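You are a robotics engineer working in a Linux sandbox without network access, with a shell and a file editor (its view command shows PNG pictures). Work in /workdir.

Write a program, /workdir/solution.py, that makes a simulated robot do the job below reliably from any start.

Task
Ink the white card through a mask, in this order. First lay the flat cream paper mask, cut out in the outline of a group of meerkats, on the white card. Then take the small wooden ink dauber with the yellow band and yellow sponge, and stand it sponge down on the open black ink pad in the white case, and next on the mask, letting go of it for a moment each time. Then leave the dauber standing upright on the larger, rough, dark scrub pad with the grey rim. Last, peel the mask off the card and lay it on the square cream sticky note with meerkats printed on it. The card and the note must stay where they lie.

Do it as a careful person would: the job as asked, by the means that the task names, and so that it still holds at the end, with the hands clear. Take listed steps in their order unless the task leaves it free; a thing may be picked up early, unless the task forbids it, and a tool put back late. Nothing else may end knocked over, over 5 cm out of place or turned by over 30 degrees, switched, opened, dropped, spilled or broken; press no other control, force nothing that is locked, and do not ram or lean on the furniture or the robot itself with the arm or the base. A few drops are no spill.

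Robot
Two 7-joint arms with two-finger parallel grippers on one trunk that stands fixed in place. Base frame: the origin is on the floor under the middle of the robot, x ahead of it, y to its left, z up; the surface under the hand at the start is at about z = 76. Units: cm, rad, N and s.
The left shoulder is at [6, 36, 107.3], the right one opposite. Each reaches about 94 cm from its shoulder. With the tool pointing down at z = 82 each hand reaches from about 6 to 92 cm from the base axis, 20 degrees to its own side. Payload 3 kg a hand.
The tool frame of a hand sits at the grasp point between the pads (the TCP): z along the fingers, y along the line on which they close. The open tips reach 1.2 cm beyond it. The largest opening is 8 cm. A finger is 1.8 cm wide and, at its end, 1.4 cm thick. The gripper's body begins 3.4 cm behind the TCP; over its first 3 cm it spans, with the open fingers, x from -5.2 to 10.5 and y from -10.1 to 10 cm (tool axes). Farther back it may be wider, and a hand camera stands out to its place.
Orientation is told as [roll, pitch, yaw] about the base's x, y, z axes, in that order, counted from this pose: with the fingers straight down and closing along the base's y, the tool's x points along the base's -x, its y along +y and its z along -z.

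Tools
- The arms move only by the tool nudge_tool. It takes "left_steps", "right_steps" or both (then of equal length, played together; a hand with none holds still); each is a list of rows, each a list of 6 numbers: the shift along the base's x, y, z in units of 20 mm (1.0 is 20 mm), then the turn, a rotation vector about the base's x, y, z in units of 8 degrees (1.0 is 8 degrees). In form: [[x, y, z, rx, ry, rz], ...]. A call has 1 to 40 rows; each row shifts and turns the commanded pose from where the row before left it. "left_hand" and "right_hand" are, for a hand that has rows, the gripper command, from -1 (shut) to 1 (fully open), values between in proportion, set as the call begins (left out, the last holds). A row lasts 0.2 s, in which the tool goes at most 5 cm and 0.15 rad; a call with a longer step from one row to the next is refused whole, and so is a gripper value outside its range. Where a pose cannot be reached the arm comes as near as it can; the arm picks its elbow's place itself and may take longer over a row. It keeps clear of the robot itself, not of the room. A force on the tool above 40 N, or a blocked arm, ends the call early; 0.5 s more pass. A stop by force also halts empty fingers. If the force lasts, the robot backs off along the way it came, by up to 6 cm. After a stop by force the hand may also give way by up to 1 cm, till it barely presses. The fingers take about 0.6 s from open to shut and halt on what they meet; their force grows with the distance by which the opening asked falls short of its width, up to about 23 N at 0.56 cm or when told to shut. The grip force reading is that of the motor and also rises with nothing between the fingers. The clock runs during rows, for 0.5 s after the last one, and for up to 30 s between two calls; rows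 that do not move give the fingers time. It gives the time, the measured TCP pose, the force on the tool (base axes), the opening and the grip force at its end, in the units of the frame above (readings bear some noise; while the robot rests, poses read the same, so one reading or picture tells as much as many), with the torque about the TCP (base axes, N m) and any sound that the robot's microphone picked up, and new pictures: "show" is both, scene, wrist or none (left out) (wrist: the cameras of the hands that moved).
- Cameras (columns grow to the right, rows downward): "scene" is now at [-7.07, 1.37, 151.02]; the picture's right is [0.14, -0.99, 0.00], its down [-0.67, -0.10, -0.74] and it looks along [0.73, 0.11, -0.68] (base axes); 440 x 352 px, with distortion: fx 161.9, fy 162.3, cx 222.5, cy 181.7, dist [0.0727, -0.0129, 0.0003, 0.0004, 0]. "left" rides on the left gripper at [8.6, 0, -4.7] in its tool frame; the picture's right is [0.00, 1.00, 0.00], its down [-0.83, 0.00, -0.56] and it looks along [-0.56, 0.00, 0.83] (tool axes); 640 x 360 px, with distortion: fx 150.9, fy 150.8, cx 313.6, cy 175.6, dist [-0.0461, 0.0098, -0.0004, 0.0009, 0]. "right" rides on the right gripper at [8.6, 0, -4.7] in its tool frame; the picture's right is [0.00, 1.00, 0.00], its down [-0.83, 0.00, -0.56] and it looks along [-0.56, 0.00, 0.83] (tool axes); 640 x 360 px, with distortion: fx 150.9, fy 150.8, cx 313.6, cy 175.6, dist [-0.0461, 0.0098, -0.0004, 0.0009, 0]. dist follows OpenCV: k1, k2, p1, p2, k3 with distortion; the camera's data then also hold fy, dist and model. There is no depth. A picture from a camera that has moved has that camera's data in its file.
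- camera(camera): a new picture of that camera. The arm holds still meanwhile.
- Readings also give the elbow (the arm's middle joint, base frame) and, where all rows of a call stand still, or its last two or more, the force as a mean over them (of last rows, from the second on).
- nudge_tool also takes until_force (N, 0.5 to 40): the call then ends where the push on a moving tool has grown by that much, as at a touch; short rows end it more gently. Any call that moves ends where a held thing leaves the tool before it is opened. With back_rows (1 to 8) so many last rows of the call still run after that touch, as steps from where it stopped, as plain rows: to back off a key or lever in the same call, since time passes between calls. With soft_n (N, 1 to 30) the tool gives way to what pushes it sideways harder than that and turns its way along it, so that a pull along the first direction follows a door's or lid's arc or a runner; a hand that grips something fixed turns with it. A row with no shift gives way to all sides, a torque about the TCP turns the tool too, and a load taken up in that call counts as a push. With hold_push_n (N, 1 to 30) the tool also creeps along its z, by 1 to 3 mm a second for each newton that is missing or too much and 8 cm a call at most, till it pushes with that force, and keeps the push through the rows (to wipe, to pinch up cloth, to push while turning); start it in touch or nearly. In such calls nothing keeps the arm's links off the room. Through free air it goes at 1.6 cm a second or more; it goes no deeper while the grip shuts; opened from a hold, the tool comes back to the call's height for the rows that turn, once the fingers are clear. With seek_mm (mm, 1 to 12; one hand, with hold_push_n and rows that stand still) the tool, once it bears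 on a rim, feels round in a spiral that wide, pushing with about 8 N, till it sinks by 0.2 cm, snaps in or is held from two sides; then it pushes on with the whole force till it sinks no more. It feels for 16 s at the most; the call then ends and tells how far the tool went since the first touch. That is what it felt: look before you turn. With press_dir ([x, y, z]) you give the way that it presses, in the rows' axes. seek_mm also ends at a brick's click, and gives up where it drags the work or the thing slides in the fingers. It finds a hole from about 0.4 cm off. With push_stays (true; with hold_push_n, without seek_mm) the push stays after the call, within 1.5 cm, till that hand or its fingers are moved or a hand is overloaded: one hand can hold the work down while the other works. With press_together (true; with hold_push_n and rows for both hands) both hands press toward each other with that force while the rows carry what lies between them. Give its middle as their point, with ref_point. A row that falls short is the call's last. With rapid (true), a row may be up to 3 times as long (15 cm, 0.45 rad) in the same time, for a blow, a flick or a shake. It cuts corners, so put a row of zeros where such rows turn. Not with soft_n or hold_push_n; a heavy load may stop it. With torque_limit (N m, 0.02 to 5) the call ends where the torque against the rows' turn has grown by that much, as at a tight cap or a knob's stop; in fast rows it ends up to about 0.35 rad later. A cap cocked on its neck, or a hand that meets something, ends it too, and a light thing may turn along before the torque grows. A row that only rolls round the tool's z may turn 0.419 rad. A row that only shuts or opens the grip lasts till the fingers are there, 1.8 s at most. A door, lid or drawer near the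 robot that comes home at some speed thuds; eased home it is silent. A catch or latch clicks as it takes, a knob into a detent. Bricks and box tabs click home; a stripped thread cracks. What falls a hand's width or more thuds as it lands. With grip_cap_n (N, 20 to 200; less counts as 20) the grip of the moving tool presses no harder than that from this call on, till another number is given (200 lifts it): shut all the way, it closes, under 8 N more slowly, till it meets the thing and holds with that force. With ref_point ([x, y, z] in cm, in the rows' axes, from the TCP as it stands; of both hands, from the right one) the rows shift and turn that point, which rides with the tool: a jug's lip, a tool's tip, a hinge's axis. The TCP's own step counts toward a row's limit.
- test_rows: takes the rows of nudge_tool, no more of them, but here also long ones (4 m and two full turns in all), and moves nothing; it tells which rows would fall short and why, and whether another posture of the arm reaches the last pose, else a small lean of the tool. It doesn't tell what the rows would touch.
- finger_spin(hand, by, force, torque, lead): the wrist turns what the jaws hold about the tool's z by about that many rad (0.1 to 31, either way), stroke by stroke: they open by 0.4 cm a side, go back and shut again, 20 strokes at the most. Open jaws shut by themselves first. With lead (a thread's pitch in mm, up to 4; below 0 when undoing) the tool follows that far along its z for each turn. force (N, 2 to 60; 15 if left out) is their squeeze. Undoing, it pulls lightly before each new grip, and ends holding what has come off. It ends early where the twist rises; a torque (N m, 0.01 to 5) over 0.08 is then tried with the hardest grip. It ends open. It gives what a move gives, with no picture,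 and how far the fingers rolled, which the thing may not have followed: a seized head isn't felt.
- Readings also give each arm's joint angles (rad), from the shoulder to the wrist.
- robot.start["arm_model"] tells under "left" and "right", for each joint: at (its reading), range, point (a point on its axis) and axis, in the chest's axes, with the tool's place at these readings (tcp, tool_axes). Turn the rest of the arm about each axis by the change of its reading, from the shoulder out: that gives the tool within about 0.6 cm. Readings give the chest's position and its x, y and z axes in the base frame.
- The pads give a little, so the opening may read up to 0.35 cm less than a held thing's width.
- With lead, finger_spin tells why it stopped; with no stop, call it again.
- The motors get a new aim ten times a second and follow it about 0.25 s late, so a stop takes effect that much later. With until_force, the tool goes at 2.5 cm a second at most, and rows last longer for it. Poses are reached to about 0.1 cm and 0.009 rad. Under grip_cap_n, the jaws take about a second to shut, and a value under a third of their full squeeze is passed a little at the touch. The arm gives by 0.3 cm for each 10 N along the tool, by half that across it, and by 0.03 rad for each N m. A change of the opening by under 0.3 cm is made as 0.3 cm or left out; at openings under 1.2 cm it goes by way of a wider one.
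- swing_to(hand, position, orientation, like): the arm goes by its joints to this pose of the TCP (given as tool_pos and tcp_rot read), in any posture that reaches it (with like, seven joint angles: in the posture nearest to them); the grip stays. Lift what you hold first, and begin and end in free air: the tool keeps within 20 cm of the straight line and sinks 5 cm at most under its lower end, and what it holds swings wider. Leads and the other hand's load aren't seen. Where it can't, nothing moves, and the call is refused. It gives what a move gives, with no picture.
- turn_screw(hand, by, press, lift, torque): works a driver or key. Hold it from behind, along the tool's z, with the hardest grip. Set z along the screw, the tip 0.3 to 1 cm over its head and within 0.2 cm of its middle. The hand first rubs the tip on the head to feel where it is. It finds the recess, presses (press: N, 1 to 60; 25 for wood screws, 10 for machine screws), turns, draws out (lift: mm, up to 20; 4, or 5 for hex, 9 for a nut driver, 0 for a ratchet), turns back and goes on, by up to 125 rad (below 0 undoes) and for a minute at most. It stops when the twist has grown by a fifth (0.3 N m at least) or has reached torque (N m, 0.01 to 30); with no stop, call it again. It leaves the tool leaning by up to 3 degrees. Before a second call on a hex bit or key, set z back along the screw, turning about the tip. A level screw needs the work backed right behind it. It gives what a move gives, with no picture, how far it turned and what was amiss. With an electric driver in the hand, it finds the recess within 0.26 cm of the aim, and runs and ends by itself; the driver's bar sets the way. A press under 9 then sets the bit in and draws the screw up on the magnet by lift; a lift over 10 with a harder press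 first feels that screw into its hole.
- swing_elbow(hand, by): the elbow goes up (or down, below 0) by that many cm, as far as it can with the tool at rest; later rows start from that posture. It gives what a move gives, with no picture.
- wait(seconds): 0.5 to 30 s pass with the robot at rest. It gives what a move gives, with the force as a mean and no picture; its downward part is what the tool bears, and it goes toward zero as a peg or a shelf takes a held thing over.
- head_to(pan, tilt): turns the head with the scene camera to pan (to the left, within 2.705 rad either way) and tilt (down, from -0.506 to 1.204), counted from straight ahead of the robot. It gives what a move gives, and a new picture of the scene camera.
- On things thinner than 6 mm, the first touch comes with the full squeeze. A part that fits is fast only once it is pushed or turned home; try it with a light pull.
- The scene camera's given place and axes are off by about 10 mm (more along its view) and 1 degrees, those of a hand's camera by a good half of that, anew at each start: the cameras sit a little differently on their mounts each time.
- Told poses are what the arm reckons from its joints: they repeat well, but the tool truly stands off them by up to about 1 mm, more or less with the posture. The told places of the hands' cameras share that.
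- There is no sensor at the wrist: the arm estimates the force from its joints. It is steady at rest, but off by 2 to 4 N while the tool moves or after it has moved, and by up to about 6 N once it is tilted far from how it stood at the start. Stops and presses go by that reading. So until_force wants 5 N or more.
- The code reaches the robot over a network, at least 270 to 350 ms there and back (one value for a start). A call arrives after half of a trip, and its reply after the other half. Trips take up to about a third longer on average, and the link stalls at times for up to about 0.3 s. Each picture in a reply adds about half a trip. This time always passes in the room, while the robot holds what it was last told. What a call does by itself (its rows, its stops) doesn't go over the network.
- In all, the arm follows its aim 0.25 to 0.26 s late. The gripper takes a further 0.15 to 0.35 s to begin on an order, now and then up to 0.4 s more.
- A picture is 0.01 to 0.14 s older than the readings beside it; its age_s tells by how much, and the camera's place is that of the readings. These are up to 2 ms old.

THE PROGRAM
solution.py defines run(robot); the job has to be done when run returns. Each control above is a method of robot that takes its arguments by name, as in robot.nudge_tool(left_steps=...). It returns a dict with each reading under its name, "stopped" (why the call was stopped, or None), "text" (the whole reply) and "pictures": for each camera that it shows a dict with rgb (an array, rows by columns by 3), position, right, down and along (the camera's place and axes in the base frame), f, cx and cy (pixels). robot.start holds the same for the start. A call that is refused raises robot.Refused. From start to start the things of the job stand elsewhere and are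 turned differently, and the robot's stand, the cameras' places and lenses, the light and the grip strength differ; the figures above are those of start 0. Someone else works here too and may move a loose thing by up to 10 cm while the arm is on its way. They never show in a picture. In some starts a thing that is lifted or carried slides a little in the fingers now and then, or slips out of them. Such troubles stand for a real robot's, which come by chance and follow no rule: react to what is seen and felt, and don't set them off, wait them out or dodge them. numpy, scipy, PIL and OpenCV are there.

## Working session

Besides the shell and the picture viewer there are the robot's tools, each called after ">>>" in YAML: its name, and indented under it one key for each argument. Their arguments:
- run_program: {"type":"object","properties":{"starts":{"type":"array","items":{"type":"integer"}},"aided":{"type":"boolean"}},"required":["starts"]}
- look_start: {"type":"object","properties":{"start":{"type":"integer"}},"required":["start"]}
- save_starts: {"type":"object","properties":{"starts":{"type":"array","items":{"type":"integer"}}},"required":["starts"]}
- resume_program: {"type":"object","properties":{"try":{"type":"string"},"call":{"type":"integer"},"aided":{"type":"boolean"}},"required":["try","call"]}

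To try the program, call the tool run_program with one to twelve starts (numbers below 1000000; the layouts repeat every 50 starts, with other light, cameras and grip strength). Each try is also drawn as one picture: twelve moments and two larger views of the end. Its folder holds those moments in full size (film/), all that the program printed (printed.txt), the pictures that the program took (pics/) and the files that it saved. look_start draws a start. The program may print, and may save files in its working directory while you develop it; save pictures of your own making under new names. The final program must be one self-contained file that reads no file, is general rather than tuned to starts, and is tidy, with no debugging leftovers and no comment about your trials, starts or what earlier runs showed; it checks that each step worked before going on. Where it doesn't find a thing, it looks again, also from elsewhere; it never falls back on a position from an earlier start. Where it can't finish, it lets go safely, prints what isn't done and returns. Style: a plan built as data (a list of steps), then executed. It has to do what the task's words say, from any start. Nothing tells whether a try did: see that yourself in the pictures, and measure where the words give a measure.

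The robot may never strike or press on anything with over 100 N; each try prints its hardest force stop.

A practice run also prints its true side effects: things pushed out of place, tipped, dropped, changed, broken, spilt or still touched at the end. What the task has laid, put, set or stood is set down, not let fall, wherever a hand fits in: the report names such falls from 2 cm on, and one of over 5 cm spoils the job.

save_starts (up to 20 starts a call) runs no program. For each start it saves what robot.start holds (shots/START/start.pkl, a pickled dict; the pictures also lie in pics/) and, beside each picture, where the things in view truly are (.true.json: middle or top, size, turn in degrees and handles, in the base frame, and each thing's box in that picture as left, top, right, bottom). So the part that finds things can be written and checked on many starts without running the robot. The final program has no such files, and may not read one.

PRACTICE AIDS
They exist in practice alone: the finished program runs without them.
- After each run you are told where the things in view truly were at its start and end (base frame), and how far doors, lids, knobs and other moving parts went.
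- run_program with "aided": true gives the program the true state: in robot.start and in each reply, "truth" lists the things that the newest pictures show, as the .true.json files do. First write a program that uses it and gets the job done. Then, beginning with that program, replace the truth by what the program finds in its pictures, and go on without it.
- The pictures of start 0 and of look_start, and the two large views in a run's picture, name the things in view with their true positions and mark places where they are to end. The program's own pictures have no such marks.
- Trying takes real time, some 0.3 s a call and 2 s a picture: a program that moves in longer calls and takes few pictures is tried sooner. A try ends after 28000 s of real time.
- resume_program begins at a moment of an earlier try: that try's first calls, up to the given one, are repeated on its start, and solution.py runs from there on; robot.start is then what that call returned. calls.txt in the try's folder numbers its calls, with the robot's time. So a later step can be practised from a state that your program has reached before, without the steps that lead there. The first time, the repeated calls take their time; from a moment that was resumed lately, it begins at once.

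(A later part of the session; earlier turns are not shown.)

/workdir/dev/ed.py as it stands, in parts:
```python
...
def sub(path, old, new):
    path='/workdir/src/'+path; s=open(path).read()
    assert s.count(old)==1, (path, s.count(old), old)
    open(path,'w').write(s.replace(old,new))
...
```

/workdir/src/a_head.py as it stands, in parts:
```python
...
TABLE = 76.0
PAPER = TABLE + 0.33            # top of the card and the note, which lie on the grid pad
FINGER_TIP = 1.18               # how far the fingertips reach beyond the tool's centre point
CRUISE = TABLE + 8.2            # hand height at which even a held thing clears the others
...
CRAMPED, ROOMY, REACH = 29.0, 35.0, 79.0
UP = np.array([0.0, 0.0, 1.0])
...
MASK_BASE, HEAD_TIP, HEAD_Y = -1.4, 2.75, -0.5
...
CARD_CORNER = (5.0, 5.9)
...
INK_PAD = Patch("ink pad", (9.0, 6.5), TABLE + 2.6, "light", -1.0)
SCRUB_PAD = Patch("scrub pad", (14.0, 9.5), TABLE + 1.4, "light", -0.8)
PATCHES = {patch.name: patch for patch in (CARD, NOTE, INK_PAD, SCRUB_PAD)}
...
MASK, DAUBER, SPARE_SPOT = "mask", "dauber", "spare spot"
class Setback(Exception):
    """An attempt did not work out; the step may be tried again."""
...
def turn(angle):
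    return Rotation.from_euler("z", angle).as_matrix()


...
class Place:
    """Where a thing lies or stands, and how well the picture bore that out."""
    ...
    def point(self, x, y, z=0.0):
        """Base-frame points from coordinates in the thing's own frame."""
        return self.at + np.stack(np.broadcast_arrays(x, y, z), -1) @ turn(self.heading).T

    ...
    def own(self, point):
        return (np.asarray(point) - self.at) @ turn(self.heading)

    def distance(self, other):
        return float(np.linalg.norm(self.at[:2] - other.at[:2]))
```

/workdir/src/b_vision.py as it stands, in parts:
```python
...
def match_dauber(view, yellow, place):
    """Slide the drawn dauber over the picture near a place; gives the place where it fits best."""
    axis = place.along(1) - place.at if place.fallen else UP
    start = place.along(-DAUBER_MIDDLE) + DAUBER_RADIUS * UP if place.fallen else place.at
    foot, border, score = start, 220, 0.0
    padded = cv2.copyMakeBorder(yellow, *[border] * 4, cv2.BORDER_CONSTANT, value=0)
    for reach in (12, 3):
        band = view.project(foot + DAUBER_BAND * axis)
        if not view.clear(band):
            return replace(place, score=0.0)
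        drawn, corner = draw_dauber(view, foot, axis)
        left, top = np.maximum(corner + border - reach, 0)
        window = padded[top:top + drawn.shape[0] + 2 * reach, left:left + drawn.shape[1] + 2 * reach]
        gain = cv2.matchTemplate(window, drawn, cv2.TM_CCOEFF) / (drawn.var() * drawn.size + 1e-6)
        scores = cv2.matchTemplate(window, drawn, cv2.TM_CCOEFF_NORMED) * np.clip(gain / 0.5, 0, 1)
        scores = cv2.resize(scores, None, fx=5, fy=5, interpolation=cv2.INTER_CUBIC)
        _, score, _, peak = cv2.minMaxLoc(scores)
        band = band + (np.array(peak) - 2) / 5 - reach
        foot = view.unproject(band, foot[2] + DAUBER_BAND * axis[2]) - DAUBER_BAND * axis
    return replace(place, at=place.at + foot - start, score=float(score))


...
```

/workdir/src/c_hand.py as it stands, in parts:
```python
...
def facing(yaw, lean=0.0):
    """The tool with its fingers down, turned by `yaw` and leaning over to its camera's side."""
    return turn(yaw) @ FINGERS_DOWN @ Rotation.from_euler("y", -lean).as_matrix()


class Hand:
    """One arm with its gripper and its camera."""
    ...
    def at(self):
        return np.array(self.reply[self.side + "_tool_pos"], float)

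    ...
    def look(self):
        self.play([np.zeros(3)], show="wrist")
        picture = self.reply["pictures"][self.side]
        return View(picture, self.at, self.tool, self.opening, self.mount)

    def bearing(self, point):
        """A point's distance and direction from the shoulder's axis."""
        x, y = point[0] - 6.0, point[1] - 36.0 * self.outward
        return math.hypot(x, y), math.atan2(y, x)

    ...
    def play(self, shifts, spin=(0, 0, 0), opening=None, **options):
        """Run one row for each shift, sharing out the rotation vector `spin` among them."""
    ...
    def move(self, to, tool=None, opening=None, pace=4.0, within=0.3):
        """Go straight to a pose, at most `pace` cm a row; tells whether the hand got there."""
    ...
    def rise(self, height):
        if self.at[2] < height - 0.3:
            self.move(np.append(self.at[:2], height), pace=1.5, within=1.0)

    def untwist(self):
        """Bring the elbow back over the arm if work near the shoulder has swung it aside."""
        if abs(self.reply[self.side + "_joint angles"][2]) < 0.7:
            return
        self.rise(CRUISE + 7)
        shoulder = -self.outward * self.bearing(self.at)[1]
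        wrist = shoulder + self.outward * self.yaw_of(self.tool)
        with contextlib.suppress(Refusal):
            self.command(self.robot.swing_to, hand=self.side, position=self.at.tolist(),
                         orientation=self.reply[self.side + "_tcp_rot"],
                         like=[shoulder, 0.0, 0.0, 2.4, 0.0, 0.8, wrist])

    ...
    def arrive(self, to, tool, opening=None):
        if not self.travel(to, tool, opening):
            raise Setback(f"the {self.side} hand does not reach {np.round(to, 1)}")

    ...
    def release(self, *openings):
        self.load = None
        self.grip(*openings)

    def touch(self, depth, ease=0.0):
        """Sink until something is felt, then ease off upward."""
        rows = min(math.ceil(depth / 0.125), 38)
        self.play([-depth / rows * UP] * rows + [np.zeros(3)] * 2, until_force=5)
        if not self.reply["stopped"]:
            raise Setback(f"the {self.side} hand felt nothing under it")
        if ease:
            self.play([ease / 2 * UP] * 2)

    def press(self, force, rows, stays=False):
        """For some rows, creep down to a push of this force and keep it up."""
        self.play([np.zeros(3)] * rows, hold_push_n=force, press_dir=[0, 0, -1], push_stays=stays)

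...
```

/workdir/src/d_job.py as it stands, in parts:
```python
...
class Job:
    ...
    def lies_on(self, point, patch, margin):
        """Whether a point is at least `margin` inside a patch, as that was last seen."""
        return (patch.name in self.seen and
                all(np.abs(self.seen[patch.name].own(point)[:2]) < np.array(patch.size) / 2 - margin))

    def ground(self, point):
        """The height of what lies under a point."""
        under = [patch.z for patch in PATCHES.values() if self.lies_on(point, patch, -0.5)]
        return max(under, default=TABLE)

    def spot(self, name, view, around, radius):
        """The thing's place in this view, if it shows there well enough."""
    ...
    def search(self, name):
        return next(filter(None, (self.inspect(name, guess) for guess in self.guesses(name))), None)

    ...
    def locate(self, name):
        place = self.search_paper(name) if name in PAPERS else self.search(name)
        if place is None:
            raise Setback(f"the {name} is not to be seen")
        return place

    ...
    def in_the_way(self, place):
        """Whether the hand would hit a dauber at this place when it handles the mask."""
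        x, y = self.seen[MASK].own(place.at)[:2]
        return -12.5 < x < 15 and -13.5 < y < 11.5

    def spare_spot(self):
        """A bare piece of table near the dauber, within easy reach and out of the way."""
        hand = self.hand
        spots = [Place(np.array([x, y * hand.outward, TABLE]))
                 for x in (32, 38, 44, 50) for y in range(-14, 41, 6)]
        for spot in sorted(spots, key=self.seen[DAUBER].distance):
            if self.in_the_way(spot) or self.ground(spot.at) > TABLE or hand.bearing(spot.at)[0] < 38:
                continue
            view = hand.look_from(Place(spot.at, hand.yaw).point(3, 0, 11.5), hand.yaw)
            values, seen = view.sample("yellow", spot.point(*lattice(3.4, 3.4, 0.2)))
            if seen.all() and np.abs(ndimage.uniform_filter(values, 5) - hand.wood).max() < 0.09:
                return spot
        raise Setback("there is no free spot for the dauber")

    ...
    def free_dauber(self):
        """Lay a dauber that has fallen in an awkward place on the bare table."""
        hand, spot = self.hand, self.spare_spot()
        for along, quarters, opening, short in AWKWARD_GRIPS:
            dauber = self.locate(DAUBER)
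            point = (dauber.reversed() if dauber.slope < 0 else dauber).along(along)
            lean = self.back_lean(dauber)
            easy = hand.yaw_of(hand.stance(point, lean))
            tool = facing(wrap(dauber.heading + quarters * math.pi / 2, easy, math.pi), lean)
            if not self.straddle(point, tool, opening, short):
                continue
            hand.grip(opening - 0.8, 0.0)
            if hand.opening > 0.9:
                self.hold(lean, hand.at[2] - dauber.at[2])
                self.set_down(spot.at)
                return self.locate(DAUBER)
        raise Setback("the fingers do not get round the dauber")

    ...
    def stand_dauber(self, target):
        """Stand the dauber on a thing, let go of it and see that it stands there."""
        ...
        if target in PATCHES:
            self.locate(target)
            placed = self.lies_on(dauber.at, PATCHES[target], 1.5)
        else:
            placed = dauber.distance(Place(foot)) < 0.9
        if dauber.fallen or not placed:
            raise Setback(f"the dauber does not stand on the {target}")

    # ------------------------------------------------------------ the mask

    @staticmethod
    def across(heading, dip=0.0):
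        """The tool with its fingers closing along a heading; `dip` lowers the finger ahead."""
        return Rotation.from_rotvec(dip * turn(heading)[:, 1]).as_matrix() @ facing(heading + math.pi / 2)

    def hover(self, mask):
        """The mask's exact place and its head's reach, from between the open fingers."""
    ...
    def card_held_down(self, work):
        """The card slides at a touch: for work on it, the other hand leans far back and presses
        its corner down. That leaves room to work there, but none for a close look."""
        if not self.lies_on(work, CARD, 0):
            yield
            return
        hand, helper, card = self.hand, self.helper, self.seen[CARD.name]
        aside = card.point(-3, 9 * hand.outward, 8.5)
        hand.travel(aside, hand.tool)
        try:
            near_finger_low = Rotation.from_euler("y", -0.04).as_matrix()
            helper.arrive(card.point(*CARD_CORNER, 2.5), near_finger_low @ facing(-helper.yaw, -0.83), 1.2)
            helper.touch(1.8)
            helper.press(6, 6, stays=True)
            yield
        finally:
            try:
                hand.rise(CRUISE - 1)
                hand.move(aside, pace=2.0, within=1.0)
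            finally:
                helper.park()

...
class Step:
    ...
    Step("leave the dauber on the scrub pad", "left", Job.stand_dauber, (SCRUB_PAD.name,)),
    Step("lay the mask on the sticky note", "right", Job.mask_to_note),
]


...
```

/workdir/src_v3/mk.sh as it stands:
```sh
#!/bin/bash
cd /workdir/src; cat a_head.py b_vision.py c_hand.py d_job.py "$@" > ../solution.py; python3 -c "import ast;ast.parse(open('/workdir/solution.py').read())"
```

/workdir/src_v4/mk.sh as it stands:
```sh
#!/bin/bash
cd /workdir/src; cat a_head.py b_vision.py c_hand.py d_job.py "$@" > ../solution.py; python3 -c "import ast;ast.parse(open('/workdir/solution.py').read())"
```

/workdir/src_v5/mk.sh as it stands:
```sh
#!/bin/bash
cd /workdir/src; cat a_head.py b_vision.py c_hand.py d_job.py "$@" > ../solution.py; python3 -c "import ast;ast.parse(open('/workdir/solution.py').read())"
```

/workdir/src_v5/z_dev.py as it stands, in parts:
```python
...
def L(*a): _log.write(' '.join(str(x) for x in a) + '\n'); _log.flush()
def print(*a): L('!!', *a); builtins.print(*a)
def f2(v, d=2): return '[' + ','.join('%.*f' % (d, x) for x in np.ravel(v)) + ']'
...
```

```bash
cd /workdir; F() { sed -E 's/ q\[[^]]*\] e\[[^]]*\]//; s/stopped in (row [0-9]+) \([a-z ]*\): the force on the tool/\1/' | cut -c1-${1:-125}; }; echo 77; sed -n '/^  \.62 /,/^  \.82 /p' runs/073_start77/log.txt | F; awk '/== .* stand the dauber on the mask/,/^!!/' runs/073_start77/log.txt | tail -22 | F; echo 78;  awk '/== .* stand the dauber on the mask/,/== .* scrub pad/' runs/073_start78/log.txt | tail -29 | F
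```

```text
77
  .62 t118 r5 [52.56,-3.50,84.80] [-0.007,-0.004,1.564] F[1,1,1] w0.06 g21  
  .63 t122 l14 [60.84,11.25,84.18] [-0.051,0.829,1.531] F[-1,-1,-1] w1.20 g0  
  .64 t123 l4 [60.96,11.16,78.82] [-0.066,0.829,1.524] F[-1,-2,-1] w1.20 g0  
  .65 t126 l17 [61.05,11.10,77.94] [-0.065,0.834,1.525] F[-1,-1,-0] w1.20 g0 STOP row 13 passed its limit at 40 N (the readin
  .66 t128 l6 [61.09,11.11,77.92] [-0.061,0.836,1.527] F[-3,-1,6] w1.23 g1  
  .67 t130 r4 [55.66,3.64,84.22] [0.000,0.005,1.553] F[1,2,1] w0.06 g21  
  .68 t131 r2 [55.64,3.70,81.62] [-0.002,0.003,1.555] F[-2,2,4] w0.06 g22  
  .69 t133 r4 [55.71,3.77,80.15] [-0.002,0.003,1.555] F[0,-0,1] w0.06 g21  
  .70 t136 r12 [57.15,3.71,77.94] [-0.002,0.003,1.555] F[0,0,-1] w0.06 g22  
  .71 t137 r4 [57.19,3.73,77.99] [-0.002,0.003,1.555] F[2,1,-1] w0.35 g0  
  .72 t139 r4 [57.18,3.73,77.99] [-0.002,0.003,1.555] F[2,1,-1] w1.06 g0  
  .73 t141 r4 [57.16,3.74,78.00] [-0.002,0.003,1.555] F[2,1,-1] w3.06 g0  
  .74 t143 r4 [57.15,3.75,83.13] [-0.002,0.002,1.555] F[2,0,0] w3.06 g0  
  .75 t145 r5 [52.70,-3.54,84.89] [-0.004,0.002,1.553] F[1,2,0] w3.06 g0  
  .76 t146 l5 [61.02,11.14,83.87] [-0.063,0.834,1.527] F[-0,-1,-2] w1.20 g0  
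  .77 t150 l14 [42.00,38.01,99.91] [0.000,0.000,-0.002] F[0,-1,-0] w1.20 g0  
  .78 t152 r3 [55.04,7.23,84.15] [0.008,-0.002,1.569] F[1,1,-0] w3.06 g0  
  .79 t153 r2 [55.17,7.16,83.84] [-0.002,-0.005,1.569] F[0,0,3] w3.06 g0  
  .80 t154 r1 [55.18,7.17,83.87] [-0.002,-0.005,1.569] F[0,0,3] w3.06 g0  
#80 spot mask [55.31,4.19,76.33] -0.4 s0.93 T[55.3,4.3,76.4][5
    T[55.3,4.3,76.4][53.9,7.7,76.4,53.9,0.9,76.4,57.1,3.2,77.2,57.2,4.3,77.1]77.2 T[55.5,5.7,76.3][51.1,12.5,76.3,49.9,-0.1,7
== 80 stand the dauber on the ink pad
  .81 t156 r3 [55.14,7.15,87.14] [-0.002,-0.005,1.569] F[0,2,1] w3.06 g0  
  .82 t159 r13 [62.08,-15.97,100.04] [0.002,0.004,0.000] F[0,2,2] w3.06 g0  
  .133 t247 r2 [55.20,7.31,84.19] [0.000,0.005,1.569] F[-2,2,1] w1.71 g21  
  .134 t249 r5 [51.16,-2.88,84.88] [0.005,0.003,1.569] F[2,-0,-0] w1.71 g22  
  .135 t253 l14 [61.19,10.79,84.39] [-0.052,0.829,1.530] F[-1,-1,-2] w1.20 g0  
  .136 t254 l4 [61.25,10.76,78.72] [-0.066,0.827,1.525] F[-1,-2,-1] w1.20 g0  
  .137 t257 l17 [61.24,10.76,77.92] [-0.066,0.827,1.527] F[-1,-2,-1] w1.20 g0 STOP row 9 changed by as much as was asked; the
  .138 t259 l6 [61.27,10.78,77.92] [-0.065,0.829,1.527] F[-0,-2,6] w1.18 g0  
  .139 t261 r4 [55.33,3.83,84.20] [0.000,-0.002,1.569] F[1,2,1] w1.71 g20  
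  .140 t262 r2 [55.30,3.83,82.03] [0.000,-0.002,1.569] F[1,1,1] w1.71 g21  
  .141 t266 r22 [55.30,3.83,80.46] [0.000,-0.002,1.569] F[1,1,2] w1.71 g21 STOP row 16 changed by as much as was asked; the c
  .142 t270 r16 [55.34,4.00,80.37] [-0.002,0.000,1.569] F[-2,-0,11] w1.73 g21  
  .143 t271 r2 [55.29,3.96,80.37] [-0.002,-0.002,1.571] F[0,3,8] w1.73 g21  
  .144 t274 r4 [55.28,3.94,80.41] [-0.002,0.000,1.569] F[1,1,2] w2.53 g0  
  .145 t275 r4 [55.25,3.94,80.32] [-0.002,0.000,1.569] F[2,1,2] w4.93 g0  
  .146 t277 r3 [55.26,3.88,83.05] [-0.002,0.000,1.569] F[1,1,2] w4.93 g0  
  .147 t278 r2 [55.28,3.87,84.84] [-0.002,0.000,1.569] F[2,2,1] w4.93 g0  
  .148 t279 r4 [51.19,-2.92,84.84] [-0.002,-0.002,1.569] F[1,1,0] w4.93 g0  
  .149 t281 l5 [61.15,10.82,83.90] [-0.066,0.827,1.527] F[-1,-2,-2] w1.20 g0  
  .150 t285 l14 [42.03,38.02,99.98] [0.002,0.004,-0.005] F[1,0,0] w1.20 g0  
  .151 t286 r2 [55.30,3.86,84.83] [0.005,0.006,1.578] F[0,2,0] w4.93 g0  
  .152 t287 r1 [55.35,3.91,84.83] [0.003,0.002,1.578] F[-2,-0,2] w4.93 g0  
#152 spot dauber [54.40,4.09,76.33] 0.0 s0.94 T[54.4,4.2,78.9] tilt 0
!! stand the dauber on the mask: the dauber does not stand on the mask
78
#130 gripped w1.80
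  .131 t257 r2 [69.96,-16.25,84.21] [-0.003,-0.002,1.573] F[1,-1,-0] w1.80 g24  
  .132 t260 r12 [55.21,7.28,84.19] [-0.005,-0.002,1.573] F[1,0,-1] w1.80 g24  
  .133 t262 r2 [55.14,7.35,83.78] [0.005,0.000,1.564] F[-1,0,-2] w1.80 g24  
  .134 t263 r1 [55.14,7.35,83.79] [0.005,0.000,1.564] F[-1,0,-2] w1.80 g24  
#134 spot mask [55.19,4.31,76.33] -1.2 s0.95 T[55.2,4.3,76.4][5
  .135 t265 r2 [55.16,7.33,84.30] [0.005,0.000,1.564] F[-0,1,-1] w1.80 g24  
  .136 t267 r5 [52.74,-3.22,84.80] [0.005,0.000,1.564] F[-1,1,-1] w1.80 g24  
  .137 t271 l14 [61.15,11.31,84.29] [-0.053,0.831,1.538] F[2,-2,0] w1.19 g0  
  .138 t272 l4 [61.17,11.38,78.76] [-0.054,0.831,1.525] F[1,-1,-1] w1.19 g0  
  .139 t276 l17 [61.24,11.38,77.98] [-0.052,0.831,1.527] F[2,1,3] w1.17 g0 STOP row 12 changed by as much as was asked; the c
  .140 t278 l6 [61.22,11.39,77.98] [-0.061,0.831,1.522] F[2,-1,6] w1.15 g0  
  .141 t279 r4 [55.09,3.94,84.19] [-0.001,0.002,1.571] F[-1,1,-0] w1.80 g24  
  .142 t281 r2 [55.20,3.95,81.94] [0.000,0.000,1.571] F[-0,1,0] w1.80 g24  
  .143 t285 r22 [55.15,3.95,80.32] [0.000,0.002,1.571] F[-0,-1,0] w1.80 g24 STOP row 18 changed by as much as was asked; the 
  .144 t289 r16 [55.19,4.05,80.24] [-0.002,-0.002,1.573] F[-4,0,10] w1.80 g24  
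  .145 t290 r2 [55.14,3.98,80.14] [0.000,0.000,1.571] F[-1,-0,4] w1.80 g24  
  .146 t294 r4 [55.11,3.96,80.17] [0.000,0.000,1.571] F[-0,0,-1] w2.59 g0  
  .147 t296 r4 [55.10,3.96,80.18] [0.000,0.000,1.571] F[-0,1,-1] w5.00 g0  
  .148 t297 r3 [55.17,3.93,82.94] [0.000,0.000,1.571] F[-1,-1,0] w5.00 g0  
  .149 t298 r2 [55.17,3.96,84.87] [0.000,0.000,1.571] F[1,-1,-1] w5.00 g0  
  .150 t300 r4 [52.67,-3.28,84.87] [-0.002,-0.002,1.571] F[-1,-0,0] w5.00 g0  
  .151 t302 l5 [61.13,11.32,83.85] [-0.064,0.827,1.519] F[2,-2,-1] w1.19 g0  
  .152 t306 l14 [41.98,38.15,99.93] [0.000,0.002,0.002] F[0,-0,-0] w1.19 g0  
  .153 t307 r2 [55.18,3.86,84.79] [0.002,0.003,1.571] F[-1,-0,-1] w5.00 g0  
  .154 t308 r1 [55.17,3.91,84.79] [0.000,0.000,1.571] F[0,-0,-0] w5.00 g0  
#154 spot dauber [54.54,3.93,76.33] 0.0 s0.92 T[54.5,3.9,78.9] tilt 1
    T[55.6,3.9,76.4][54.0,7.2,76.4,54.4,0.4,76.4,57.5,2.7,77.0,57.5,3.8,77.0]77.1 T[56.3,5.1,76.3][50.8,11.1,76.3,51.7,-1.6,7
== 154 leave the dauber on the scrub pad
```

```bash
cd /workdir; cat > src/y_probe.py <<'EOF'

def _card(h, tag):
    h.look(); t = _truth['white stamped card']; c = np.array(t['own_corners']).reshape(-1, 3); d = c[0] - c[1]
    L('CARD', tag, f2(t['centre'], 1), '%.1f' % (math.degrees(math.atan2(d[1], d[0])) - 90))
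def _run(robot):
    r, l = Hand(robot, 'right'), Hand(robot, 'left')
    _card(r, 'start')
    for k in range(3):
        r.play([np.zeros(3)] * 10); _card(r, 'wait')
    goal = Place(np.array([55.1, 4.3, PAPER]), -0.017)
    angles, lengths = np.radians(np.linspace(53, 7.5, 13)), np.linspace(3.28, 3.48, 13)
    arc = goal.point(MASK_BASE + lengths * np.cos(angles), HEAD_Y, FINGER_TIP + lengths * np.sin(angles))
    r.arrive(arc[0] + 1.5 * UP, Job.across(goal.heading)); _card(r, 'over')
    r.move(arc[0], pace=0.4, within=0.25); _card(r, 'base')
    r.play(np.diff(arc, axis=0)); _card(r, 'arc')
    r.release(0.4, 1.0, 3.0); _card(r, 'released')
    r.rise(CRUISE - 1); _card(r, 'up')
    r.move(np.array([52.7, -3.5, 84.9])); _card(r, 'aside')
    l.rise(CRUISE); _card(r, 'unpinned')
EOF
cd src; ./mk.sh z_dev.py y_probe.py
```

```text
(no output)
```

>>> resume_program:
  try: "073_start77"
  call: 66
  aided: true

```text
start 77: the program ran to its end; ended at 168 s after 24 calls; force stops 1, the hardest at 40 N; side effects: none; picture: runs/074_start77/film.png
truly, at the start (base frame, cm): flat meerkat mask middle [41.4, 0.0, 76.0], its own corners [[40.0, 3.4, 76.0], [40.0, -3.4, 76.0], [43.9, -1.2, 76.0], [44.1, -0.1, 76.0]], 100% lying open; white stamped card middle [55.9, 5.6, 76.3], its own corners [[50.8, 11.9, 76.3], [50.8, -0.8, 76.3], [61.0, -0.8, 76.3], [61.0, 11.9, 76.3]], 100% lying open; yellow ink dauber middle [43.1, -14.5, 78.5], turned 135.0 degrees; black ink pad middle [69.3, -16.2, 77.7], turned -84.0 degrees; stamp scrub pad middle [50.2, 33.1, 76.7], turned 116.0 degrees; stamped sticky note middle [53.8, -9.3, 76.5], its own corners [[50.0, -5.5, 76.3], [50.0, -13.1, 76.3], [57.6, -13.0, 76.8], [57.5, -5.4, 76.8]], 100%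 lying open; ink pad lid middle [69.3, -16.2, 76.7], turned -84.0 degrees; grid paper pad middle [61.7, -2.1, 76.1], turned -90.0 degrees; lid of the red ink pad middle [64.7, -45.0, 77.7], turned to -0.0 degrees (shut 0.0, open 170.0); red ink pad middle [65.0, -45.0, 76.7], turned -90.0 degrees; birthday cling stamp middle [87.5, -23.0, 76.2], turned -88.0 degrees; meerkat stamp middle [69.1, 9.4, 78.3], turned -87.0 degrees; star cling stamp middle [87.6, -13.5, 76.2], turned -100.0 degrees; wooden sun stamp middle [82.5, -42.0, 77.2], turned -86.0 degrees; large acrylic block middle [69.8, 8.9, 77.1], turned -86.0 degrees; cream card middle [51.5, -46.0, 76.0], its own corners [[47.5, -41.0, 76.0], [48.1, -51.4, 76.0], [55.5, -51.0, 76.0], [54.9, -40.6, 76.0]], 100% lying open
truly, at the end (base frame, cm): flat meerkat mask middle [55.2, 4.4, 76.4], its own corners [[53.8, 7.8, 76.4], [53.8, 1.0, 76.4], [57.1, 3.3, 77.2], [57.1, 4.4, 77.1]], 100% lying open; white stamped card middle [55.5, 5.7, 76.3], its own corners [[51.1, 12.5, 76.3], [49.9, -0.1, 76.3], [60.0, -1.1, 76.3], [61.2, 11.6, 76.3]], 100% lying open; yellow ink dauber middle [43.1, -14.5, 78.5], turned 135.0 degrees; black ink pad middle [69.3, -16.2, 77.7], turned -84.0 degrees; stamp scrub pad middle [50.2, 33.1, 76.7], turned 116.0 degrees; stamped sticky note middle [53.8, -9.3, 76.5], its own corners [[50.0, -5.5, 76.3], [50.1, -13.1, 76.3], [57.6, -13.1, 76.8], [57.5, -5.5, 76.8]], 100% lying open; meerkat stamp middle [69.2, 9.4, 78.3], turned -87.0 degrees; large acrylic block middle [69.8, 8.9, 77.1], turned -86.0 degrees; grid paper pad middle [61.7, -2.1, 76.1], turned -90.0 degrees; ink pad lid middle [69.3, -16.2, 76.7], turned -84.0 degrees; long acrylic block middle [88.0, 6.0, 76.8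], turned -87.0 degrees; small acrylic block middle [87.0, 20.0, 76.8], turned -95.0 degrees; grass cling stamp middle [87.6, -6.0, 76.2], turned -84.0 degrees; blue cap middle [71.0, 43.0, 77.6], turned -90.0 degrees; blue ink cube middle [71.0, 43.0, 76.8], turned -90.0 degrees; star cling stamp middle [87.6, -13.5, 76.2], turned -100.0 degrees
truly, parts that move: lid of the red ink pad turns from 0 (shut) to 170 (open) degrees: -0 at the start, -0 to -0 on the way, -0 at the end
```

```bash
cd /workdir; grep CARD runs/074*/log.txt; sed -n '62,68p' runs/073_start77/calls.txt | cut -c1-200
```

```text
CARD start [55.5,5.7,76.3] -5.0
CARD wait [55.5,5.7,76.3] -5.4
CARD wait [55.6,5.7,76.3] -5.4
CARD wait [55.6,5.7,76.3] -5.4
CARD over [55.6,5.7,76.3] -5.4
CARD base [55.6,5.7,76.3] -5.4
CARD arc [55.6,5.7,76.3] -5.0
CARD released [55.5,5.7,76.3] -5.4
CARD up [55.6,5.7,76.3] -5.4
CARD aside [55.5,5.7,76.3] -5.4
CARD unpinned [55.5,5.7,76.3] -5.4
62 117.9 s nudge_tool
63 121.5 s nudge_tool
64 123.1 s nudge_tool
65 126.3 s nudge_tool
66 128.3 s nudge_tool
67 129.9 s nudge_tool
68 131.0 s nudge_tool
```

```bash
cd /workdir; cat > src/y_probe.py <<'EOF'

import re
def _card(h):
    h.look(); t = _truth['white stamped card']; c = np.array(t['own_corners']).reshape(-1, 3); d = c[0] - c[1] + c[3] - c[2]
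    return Place(np.append(c.mean(0)[:2], PAPER), math.atan2(d[1], d[0]) - math.pi / 2)
def _run(robot):
    r, l = Hand(robot, 'right'), Hand(robot, 'left')
    card = _card(r)
    tool = Rotation.from_euler("y", -0.04).as_matrix() @ facing(-l.yaw, -0.83)
    for k in range(60):
        step = (0.125, 0.05, 0.25)[k % 3]
        if k: l.move(card.point(*CARD_CORNER, 5), tool, pace=1.5); l.move(card.point(*CARD_CORNER, 2.5), tool, pace=1.5)
        z0 = l.at[2]
        l.play([-step * UP] * math.ceil(1.8 / step) + [np.zeros(3)] * 2, until_force=5)
        s = l.reply['stopped'] or 'row 0'; row = int(re.search(r'row (\d+)', s).group(1)); z1 = l.at[2]
        l.press(6, 6, stays=True)
        new = _card(r)
        L('PIN', step, 'depth %.2f' % (z1 - (z0 - row * step)), 'z %.2f' % z1, 'moved %.2f %.1f' % (new.distance(card), math.degrees(new.heading - card.heading)), 'LIMIT' if 'limit' in s else '')
        card = new
        l.move(np.append(l.at[:2], 80), pace=1.0)
EOF
cd src; ./mk.sh z_dev.py y_probe.py
```

```text
(no output)
```

>>> resume_program:
  try: "073_start77"
  call: 64
  aided: true

```text
start 77: the program ran to its end; ended at 778 s after 392 calls; force stops 0; side effects: mask is still touched; picture: runs/075_start77/film.png
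truly, at the start (base frame, cm): flat meerkat mask middle [41.4, 0.0, 76.0], its own corners [[40.0, 3.4, 76.0], [40.0, -3.4, 76.0], [43.9, -1.2, 76.0], [44.1, -0.1, 76.0]], 100% lying open; white stamped card middle [55.9, 5.6, 76.3], its own corners [[50.8, 11.9, 76.3], [50.8, -0.8, 76.3], [61.0, -0.8, 76.3], [61.0, 11.9, 76.3]], 100% lying open; yellow ink dauber middle [43.1, -14.5, 78.5], turned 135.0 degrees; black ink pad middle [69.3, -16.2, 77.7], turned -84.0 degrees; stamp scrub pad middle [50.2, 33.1, 76.7], turned 116.0 degrees; stamped sticky note middle [53.8, -9.3, 76.5], its own corners [[50.0, -5.5, 76.3], [50.0, -13.1, 76.3], [57.6, -13.0, 76.8], [57.5, -5.4, 76.8]], 100% lying open; ink pad lid middle [69.3, -16.2, 76.7], turned -84.0 degrees; grid paper pad middle [61.7, -2.1, 76.1], turned -90.0 degrees; lid of the red ink pad middle [64.7, -45.0, 77.7], turned to -0.0 degrees (shut 0.0, open 170.0); red ink pad middle [65.0, -45.0, 76.7], turned -90.0 degrees; birthday cling stamp middle [87.5, -23.0, 76.2], turned -88.0 degrees; meerkat stamp middle [69.1, 9.4, 78.3], turned -87.0 degrees; star cling stamp middle [87.6, -13.5, 76.2], turned -100.0 degrees; wooden sun stamp middle [82.5, -42.0, 77.2], turned -86.0 degrees; large acrylic block middle [69.8, 8.9, 77.1], turned -86.0 degrees; cream card middle [51.5, -46.0, 76.0], its own corners [[47.5, -41.0, 76.0], [48.1, -51.4, 76.0], [55.5, -51.0, 76.0], [54.9, -40.6, 76.0]], 100% lying open
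truly, at the end (base frame, cm): flat meerkat mask middle [51.6, -3.0, 82.0], its own corners [[50.4, 0.4, 81.2], [50.5, -6.3, 81.1], [52.6, -4.0, 83.9], [52.6, -2.9, 83.8]], 96% lying open; white stamped card middle [56.9, 5.3, 76.3], its own corners [[51.5, 11.4, 76.3], [52.2, -1.3, 76.3], [62.3, -0.8, 76.3], [61.6, 11.9, 76.3]], 100% lying open; yellow ink dauber middle [43.1, -14.5, 78.5], turned 135.0 degrees; black ink pad middle [69.4, -16.3, 77.7], turned -84.0 degrees; stamp scrub pad middle [50.2, 33.1, 76.7], turned 116.0 degrees; stamped sticky note middle [53.9, -9.3, 76.5], its own corners [[50.2, -5.5, 76.3], [50.2, -13.1, 76.3], [57.7, -13.1, 76.8], [57.7, -5.5, 76.8]], 100% lying open; meerkat stamp middle [69.3, 9.4, 78.3], turned -87.0 degrees; large acrylic block middle [70.0, 8.8, 77.1], turned -87.0 degrees; grid paper pad middle [61.8, -2.1, 76.1], turned -91.0 degrees; ink pad lid middle [69.4, -16.3, 76.7], turned -84.0 degrees; small acrylic block middle [87.0, 20.0, 76.8], turned -95.0 degrees; long acrylic block middle [88.0, 6.0, 76.8], turned -87.0 degrees; grass cling stamp middle [87.6, -6.0, 76.2], turned -84.0 degrees; blue cap middle [71.0, 43.0, 77.6], turned -90.0 degrees; blue ink cube middle [71.0, 43.0, 76.8], turned -90.0 degrees; star cling stamp middle [87.6, -13.5, 76.2], turned -100.0 degrees
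truly, parts that move: lid of the red ink pad turns from 0 (shut) to 170 (open) degrees: -0 at the start, -0 to -0 on the way, -0 at the end
```

```bash
cd /workdir; for s in 0.125 0.05 0.25; do echo $s; grep "PIN $s " runs/075*/log.txt | awk '{printf "%s(%s %s)%s ", $4,$8,$9,$10}'; echo; done
```

```text
0.125
0.36(0.08 -0.2) 0.50(0.00 0.5) 0.56(0.05 0.0) 0.30(0.06 0.2) 0.37(0.00 0.0) 0.44(0.00 0.0) 0.42(0.06 0.2) 0.24(0.02 0.2) 0.47(0.00 0.0) 0.39(0.04 -0.2) 0.38(0.03 0.2) 0.55(0.05 0.0) 0.25(0.00 0.0) 0.35(0.05 0.5) 0.55(0.04 0.2) 0.25(0.04 0.2) 0.42(0.00 0.0) 0.32(0.06 0.0) 0.31(0.04 -0.2) 0.45(0.00 0.0) 
0.05
0.25(0.00 0.0) 0.19(0.05 -0.5) 0.19(0.05 0.5) 0.14(0.05 0.0) 0.29(0.00 0.0) 0.22(0.05 0.0) 0.13(0.00 0.0) 0.13(0.00 0.0) 0.26(0.02 0.2) 0.23(0.04 0.2) 0.35(0.08 -0.2) 0.11(0.00 0.0) 0.28(0.02 0.2) 0.22(0.03 0.0) 0.13(0.03 -0.0) 0.24(0.02 -0.2) 0.28(0.02 0.2) 0.13(0.03 -0.0) 0.20(0.02 0.2) 0.27(0.06 -0.0) 
0.25
0.60(0.05 0.0) 0.58(0.07 0.0) 0.57(0.06 -0.2) 0.61(0.05 0.0) 0.63(0.02 0.2) 0.63(0.02 0.2) 0.59(0.05 0.0) 0.60(0.00 0.0) 0.61(0.06 0.2) 0.63(0.05 0.0) 0.52(0.02 0.2) 0.58(0.03 -0.0) 0.58(0.05 0.0) 0.66(0.06 -0.0) 0.56(0.03 0.0) 0.50(0.00 0.0) 0.58(0.05 -0.0) 0.60(0.04 0.2) 0.57(0.06 0.0) 0.54(0.00 0.0) 
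```

```bash
cd /workdir; cat > dev/inkoff.py <<'EOF'
import glob,re,sys,numpy as np
for run in sys.argv[1].split(','):
  for d in sorted(glob.glob(f'/workdir/runs/{run}_*')):
    log=open(d+'/log.txt').read()
    try: seg=log[log.index('stand the dauber on the mask\n'):log.index('leave the dauber on the scrub pad\n')]
    except ValueError: continue
    pre=[l for l in log[:log.index('stand the dauber on the mask\n')].split('\n') if l.startswith('    T')][-1]
    m0=np.array(re.findall(r'T\[([-\d.,]+)\]\[([-\d.,]+)\]',pre)[0][1].split(','),float).reshape(4,3)
    post=[l for l in seg.split('\n') if l.startswith('    T')][-1]
    m1=np.array(re.findall(r'T\[([-\d.,]+)\]\[([-\d.,]+)\]',post)[0][1].split(','),float).reshape(4,3)
    db=np.array(re.findall(r'T\[([-\d.,]+)\] tilt',post)[0].split(','),float)
    p=re.findall(r'r16 \[([-\d.,]+)\] \[([-\d.,]+)\] F\[([-\d,]+)\] w1',seg)[-1]
    tcp=np.array(p[0].split(','),float); base0=m0[:2].mean(0); base1=m1[:2].mean(0)
    print(d[-11:],'tcp-base %.2f'%(tcp[0]-base0[0]),'dauber-tcp',np.round(db[:2]-tcp[:2],1),'mask moved',np.round((base1-base0)[:2],1),'head x %.1f z %.1f'%(m0[3,0]-base0[0],m0[3,2]-76.4),'F',p[2],re.findall(r'tilt \d+',post)[0])
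EOF
python3 dev/inkoff.py 065,069,073
```

```text
065_start52 tcp-base 1.36 dauber-tcp [-0.6  0.2] mask moved [-0.1 -0.1] head x 2.9 z 0.6 F -3,0,9 tilt 0
065_start53 tcp-base 1.39 dauber-tcp [0.2 0. ] mask moved [-0.1 -0.1] head x 3.2 z 0.7 F -4,0,10 tilt 0
065_start61 tcp-base 1.52 dauber-tcp [-0.   0.1] mask moved [-0.1  0.1] head x 3.2 z 0.6 F -2,0,11 tilt 0
065_start62 tcp-base 1.62 dauber-tcp [-0.9  0.1] mask moved [0.2 0. ] head x 3.2 z 0.6 F -2,-0,10 tilt 0
069_start63 tcp-base 1.75 dauber-tcp [0.2 0.4] mask moved [-0.5  0.2] head x 3.1 z 0.6 F 3,-1,10 tilt 4
069_start64 tcp-base 1.45 dauber-tcp [-0.4 -0.2] mask moved [-0.4  0.2] head x 3.2 z 0.7 F -2,3,10 tilt 0
069_start65 tcp-base 3.48 dauber-tcp [0.1 0.1] mask moved [1.9 2.7] head x 3.1 z 0.6 F 2,2,10 tilt 0
069_start66 tcp-base 1.52 dauber-tcp [ 0.6 -0. ] mask moved [0.1 0.1] head x 3.0 z 0.7 F -1,0,10 tilt 6
069_start68 tcp-base 1.41 dauber-tcp [-0.5  0.1] mask moved [ 0.1 -0.1] head x 3.1 z 0.6 F -1,1,9 tilt 0
069_start69 tcp-base 1.58 dauber-tcp [0.8 0.3] mask moved [-0.1  0. ] head x 3.2 z 0.7 F -2,-1,10 tilt 2
069_start70 tcp-base 6.82 dauber-tcp [-0.4 -0.1] mask moved [5.4 3.1] head x 3.5 z 0.4 F -2,-9,8 tilt 0
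069_start71 tcp-base 1.52 dauber-tcp [0.5 0.2] mask moved [ 0.  -0.2] head x 3.1 z 0.6 F 2,-0,10 tilt 3
069_start72 tcp-base 1.41 dauber-tcp [-0.8  0.1] mask moved [-0.1  0. ] head x 3.1 z 0.6 F -2,-1,9 tilt 0
069_start73 tcp-base 1.46 dauber-tcp [0.3 0. ] mask moved [ 0. -0.] head x 3.2 z 0.7 F -2,-1,10 tilt 0
073_start65 tcp-base 1.51 dauber-tcp [-0.1 -0.6] mask moved [0. 0.] head x 3.2 z 0.6 F -1,-2,10 tilt 1
073_start70 tcp-base 1.43 dauber-tcp [-0.6  0.1] mask moved [0. 0.] head x 3.2 z 0.6 F -1,0,10 tilt 0
073_start76 tcp-base 1.39 dauber-tcp [0.1 0. ] mask moved [0. 0.] head x 3.0 z 0.6 F -3,-0,10 tilt 0
073_start77 tcp-base 1.48 dauber-tcp [-0.5  0.3] mask moved [ 0.1 -0. ] head x 3.3 z 0.7 F -1,1,10 tilt 0
073_start78 tcp-base 1.39 dauber-tcp [-0.7 -0.1] mask moved [ 0.4 -0.5] head x 3.3 z 0.6 F -4,0,10 tilt 1
073_start79 tcp-base 1.61 dauber-tcp [0.2 0. ] mask moved [0. 0.] head x 3.4 z 0.5 F 2,0,10 tilt 0
073_start80 tcp-base 1.42 dauber-tcp [0.5 0. ] mask moved [ 0.  -0.1] head x 3.2 z 0.5 F -2,-1,10 tilt 7
073_start81 tcp-base 1.50 dauber-tcp [-0.3  0.2] mask moved [0.1 0. ] head x 3.4 z 0.5 F 1,1,9 tilt 0
```

```bash
cd /workdir; for d in runs/073_start*; do echo -n "${d: -2} "; awk '/== .* stand the dauber on the mask/,/== .* scrub pad/' $d/log.txt | grep 'spot dauber' | tail -1 | grep -o 'T\[.*' | tr '\n' ' ';  awk '/== .* scrub pad/,0' $d/log.txt | grep 'spot dauber' | head -1 | grep -o 'T\[.*'; done; grep -B3 -A1 SWING runs/073_start76/log.txt | sed -E 's/ e\[[^]]*\]//; s/ F\[[^]]*\]//' | cut -c1-130 | grep -A1 -B1 SWING | head -44
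```

```text
65 T[55.3,-1.7,78.9] tilt 1 T[55.3,-1.7,78.9] tilt 1
70 T[59.5,-0.9,78.9] tilt 0 T[59.5,-0.9,78.9] tilt 0
76 T[55.4,-0.8,78.9] tilt 0 T[55.4,-0.8,78.9] tilt 0
77 T[54.9,4.2,78.9] tilt 0 T[54.9,4.2,78.9] tilt 0
78 T[54.5,3.9,78.9] tilt 1 T[54.5,3.9,78.9] tilt 1
79 T[55.6,3.9,78.9] tilt 0 T[55.6,3.9,78.9] tilt 0
80 T[65.7,3.8,78.9] tilt 7 T[65.7,3.8,78.9] tilt 7
81 T[54.7,9.1,78.9] tilt 0 T[54.7,9.1,78.9] tilt 0
  .26 t52 r3 [40.69,-31.50,91.14] [-0.002,0.007,1.569] w4.00 g0 q[0.8,-0.4,-0.8,2.9,-0.5,0.6,-1.1]  
  .27 t54 rSWING [40.68,-31.50,91.12] [-0.002,0.007,1.569] w4.00 g0 q[0.5,-0.3,-0.4,2.9,-0.3,0.6,-1.3]  
  .28 t56 r9 [62.04,-3.91,91.07] [0.002,0.002,1.569] w4.00 g0 q[0.7,0.5,-0.2,1.8,0.2,0.8,-1.1]  
--
  .90 t174 r5 [40.73,-31.63,91.20] [0.005,0.000,1.569] w4.99 g0 q[0.9,-0.4,-0.9,2.8,-0.6,0.7,-1.0]  
  .91 t175 rSWING [40.74,-31.61,91.19] [0.007,0.000,1.569] w4.99 g0 q[0.5,-0.3,-0.5,2.9,-0.3,0.6,-1.3]  
  .92 t176 r2 [40.68,-31.59,84.26] [0.000,-0.002,1.567] w4.99 g0 q[0.6,-0.0,-0.5,2.9,-0.1,0.3,-1.4]  
--
  .105 t196 r6 [40.79,-31.64,91.22] [0.005,0.000,1.567] w1.69 g21 q[1.0,-0.5,-1.0,2.8,-0.7,0.7,-1.0]  
  .106 t198 rSWING [40.76,-31.65,91.22] [0.000,0.000,1.570] w1.69 g21 q[0.5,-0.3,-0.5,2.9,-0.3,0.6,-1.3]  
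  .107 t202 r13 [69.69,-18.26,86.18] [0.004,0.002,1.569] w1.69 g22 q[0.6,0.6,-0.3,1.8,0.3,0.8,-1.5]  
--
  .181 t348 l5 [39.41,25.66,91.14] [0.000,-0.005,-1.571] w4.00 g0 q[1.2,-0.5,-1.1,2.8,-0.7,0.7,-0.8]  
  .182 t351 lSWING [39.40,25.66,91.13] [-0.002,-0.002,-1.573] w4.00 g0 q[-0.0,-0.3,0.4,2.9,0.2,0.6,-1.4]  
  .183 t353 l8 [55.36,-0.71,84.86] [0.000,-0.002,-1.571] w4.00 g0 q[0.2,0.6,0.4,2.0,-0.3,0.7,-0.7]  
--
  .198 t387 l5 [39.59,26.16,91.26] [0.000,0.002,-1.576] w1.74 g21 q[-0.9,-0.9,1.3,2.8,1.1,1.0,-2.0]  
  .199 t391 lSWING [39.59,26.15,91.29] [-0.002,0.000,-1.574] w1.74 g21 q[0.6,-0.3,-0.3,2.9,-0.2,0.6,-1.2]  
  .200 t392 l12 [39.78,27.09,89.63] [-0.089,0.154,-1.261] w0.00 g17 q[0.5,-0.2,-0.3,2.8,-0.2,0.7,-0.8] STOP stopped in row 3 (left
--
  .205 t401 l5 [39.58,26.28,91.25] [0.004,-0.004,-1.569] w0.00 g17 q[1.2,-0.5,-1.1,2.8,-0.7,0.7,-0.8]  
  .206 t403 lSWING [39.58,26.32,91.27] [0.009,-0.005,-1.571] w0.00 g16 q[0.6,-0.3,-0.4,2.9,-0.2,0.6,-1.2]  
  .207 t405 l2 [39.77,27.03,84.47] [-0.005,0.005,-1.571] w0.00 g17 q[0.6,-0.1,-0.4,2.9,-0.1,0.3,-1.3]  
--
  .226 t445 l5 [39.59,26.12,91.22] [-0.002,0.000,-1.571] w1.69 g22 q[-0.8,-0.7,1.2,2.8,0.9,0.9,-1.9]  
  .227 t448 lSWING [39.57,26.08,91.21] [0.002,0.000,-1.571] w1.69 g21 q[0.6,-0.3,-0.3,2.9,-0.2,0.6,-1.1]  
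  .228 t452 l14 [40.41,29.91,84.25] [0.009,1.221,-0.166] w1.69 g21 q[0.5,0.6,-0.3,2.0,0.1,1.8,-0.1]  
--
  .243 t482 l4 [40.42,29.90,91.19] [0.004,-0.002,-1.572] w4.89 g0 q[1.1,-0.6,-1.1,2.8,-0.8,0.7,-0.8]  
  .244 t484 lSWING [40.43,29.88,91.14] [0.004,-0.003,-1.572] w4.89 g0 q[0.5,-0.3,-0.4,2.9,-0.2,0.6,-1.2]  
  .245 t486 l2 [39.50,26.28,84.98] [0.000,0.000,-1.574] w4.89 g0 q[0.6,-0.1,-0.4,2.9,-0.1,0.3,-1.2]  
--
  .250 t494 l3 [39.64,26.25,91.23] [0.002,0.000,-1.566] w4.89 g0 q[1.2,-0.5,-1.1,2.8,-0.8,0.7,-0.8]  
  .251 t496 lSWING [39.65,26.22,91.23] [0.007,0.001,-1.564] w4.89 g0 q[0.6,-0.3,-0.3,2.9,-0.2,0.6,-1.1]  
  .252 t499 l13 [41.94,38.04,99.94] [-0.007,-0.003,-0.003] w4.89 g0 q[0.1,-0.5,-0.2,2.8,-0.1,0.9,0.0]  
```

```bash
cd /workdir; cat > /tmp/e.py <<'EOF'
exec(open('/workdir/dev/ed.py').read())
sub(c, '''    def touch(self, depth, ease=0.0):
        """Sink until something is felt, then ease off upward."""
        rows = min(math.ceil(depth / 0.125), 38)
''', '''    def touch(self, depth, ease=0.0, pace=0.125):
        """Sink until something is felt, then ease off upward."""
        rows = min(math.ceil(depth / pace), 38)
''')
sub(c, '''        self.rise(CRUISE + 7)
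''', '''        self.rise(CRUISE + (3 if self.load else 7))
''')
sub(d, '''            helper.arrive(card.point(*CARD_CORNER, 2.5), near_finger_low @ facing(-helper.yaw, -0.83), 1.2)
            helper.touch(1.8)
''', '''            tool = near_finger_low @ facing(-helper.yaw, -0.83)
            helper.arrive(card.point(*CARD_CORNER, 2.5), tool, 1.2)
            helper.touch(1.8, pace=0.06)
''')
s=open('/workdir/src/d_job.py').read()
i=s.index('        dauber = self.locate(DAUBER)\n        if target in PATCHES:'); j=s.index('    # ------------------------------------------------------------ the mask')
s=s[:i]+'''        if not self.stands_on(target, foot):
            raise Setback(f"the dauber does not stand on the {target}")

    def stands_on(self, target, foot=None):
        """Whether the dauber is seen upright well inside a pad, or else close to `foot`."""
        dauber = self.locate(DAUBER)
        if target in PATCHES:
            self.locate(target)
            return not dauber.fallen and self.lies_on(dauber.at, PATCHES[target], 1.5)
        return not dauber.fallen and dauber.distance(Place(foot)) < 1.3

    def keep_dauber_on(self, pad):
        if not self.stands_on(pad):
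            self.stand_dauber(pad)

'''+s[j:]
open('/workdir/src/d_job.py','w').write(s)
sub(d, '''        dauber = self.locate(DAUBER)
        if dauber.fallen or not self.lies_on(dauber.at, INK_PAD, 0):
            self.stand_dauber(INK_PAD.name)
''', '''        self.keep_dauber_on(INK_PAD.name)
''')
sub(d, '''Job.mask_to_note),
''', '''Job.mask_to_note),
    Step("see that the dauber still stands", "left", Job.keep_dauber_on, (SCRUB_PAD.name,)),
''')
sub(d, '''        return (patch.name in self.seen and
                all(np.abs(self.seen[patch.name].own(point)[:2]) < np.array(patch.size) / 2 - margin))
''', '''        inside = np.array(patch.size) / 2 - margin
        return patch.name in self.seen and all(abs(self.seen[patch.name].own(point)[:2]) < inside)
''')
sub(d, '''            if self.in_the_way(spot) or self.ground(spot.at) > TABLE or hand.bearing(spot.at)[0] < 38:
''', '''            cramped = hand.bearing(spot.at)[0] < ROOMY + 3
            if cramped or self.in_the_way(spot) or self.ground(spot.at) > TABLE:
''')
sub(d, '''        return Rotation.from_rotvec(dip * turn(heading)[:, 1]).as_matrix() @ facing(heading + math.pi / 2)
''', '''        dipped = Rotation.from_rotvec(dip * turn(heading)[:, 1]).as_matrix()
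        return dipped @ facing(heading + math.pi / 2)
''')
sub(b, '''        window = padded[top:top + drawn.shape[0] + 2 * reach, left:left + drawn.shape[1] + 2 * reach]
''', '''        height, width = np.array(drawn.shape) + 2 * reach
        window = padded[top:top + height, left:left + width]
''')
EOF
python3 /tmp/e.py; cd src; ./mk.sh; awk 'length>100 {print FILENAME": "FNR": "$0}' a_head.py b_vision.py c_hand.py d_job.py; python3 -m pyflakes ../solution.py 2>&1 | head; ./mk.sh z_dev.py
```

```text
python3.13: No module named pyflakes
```

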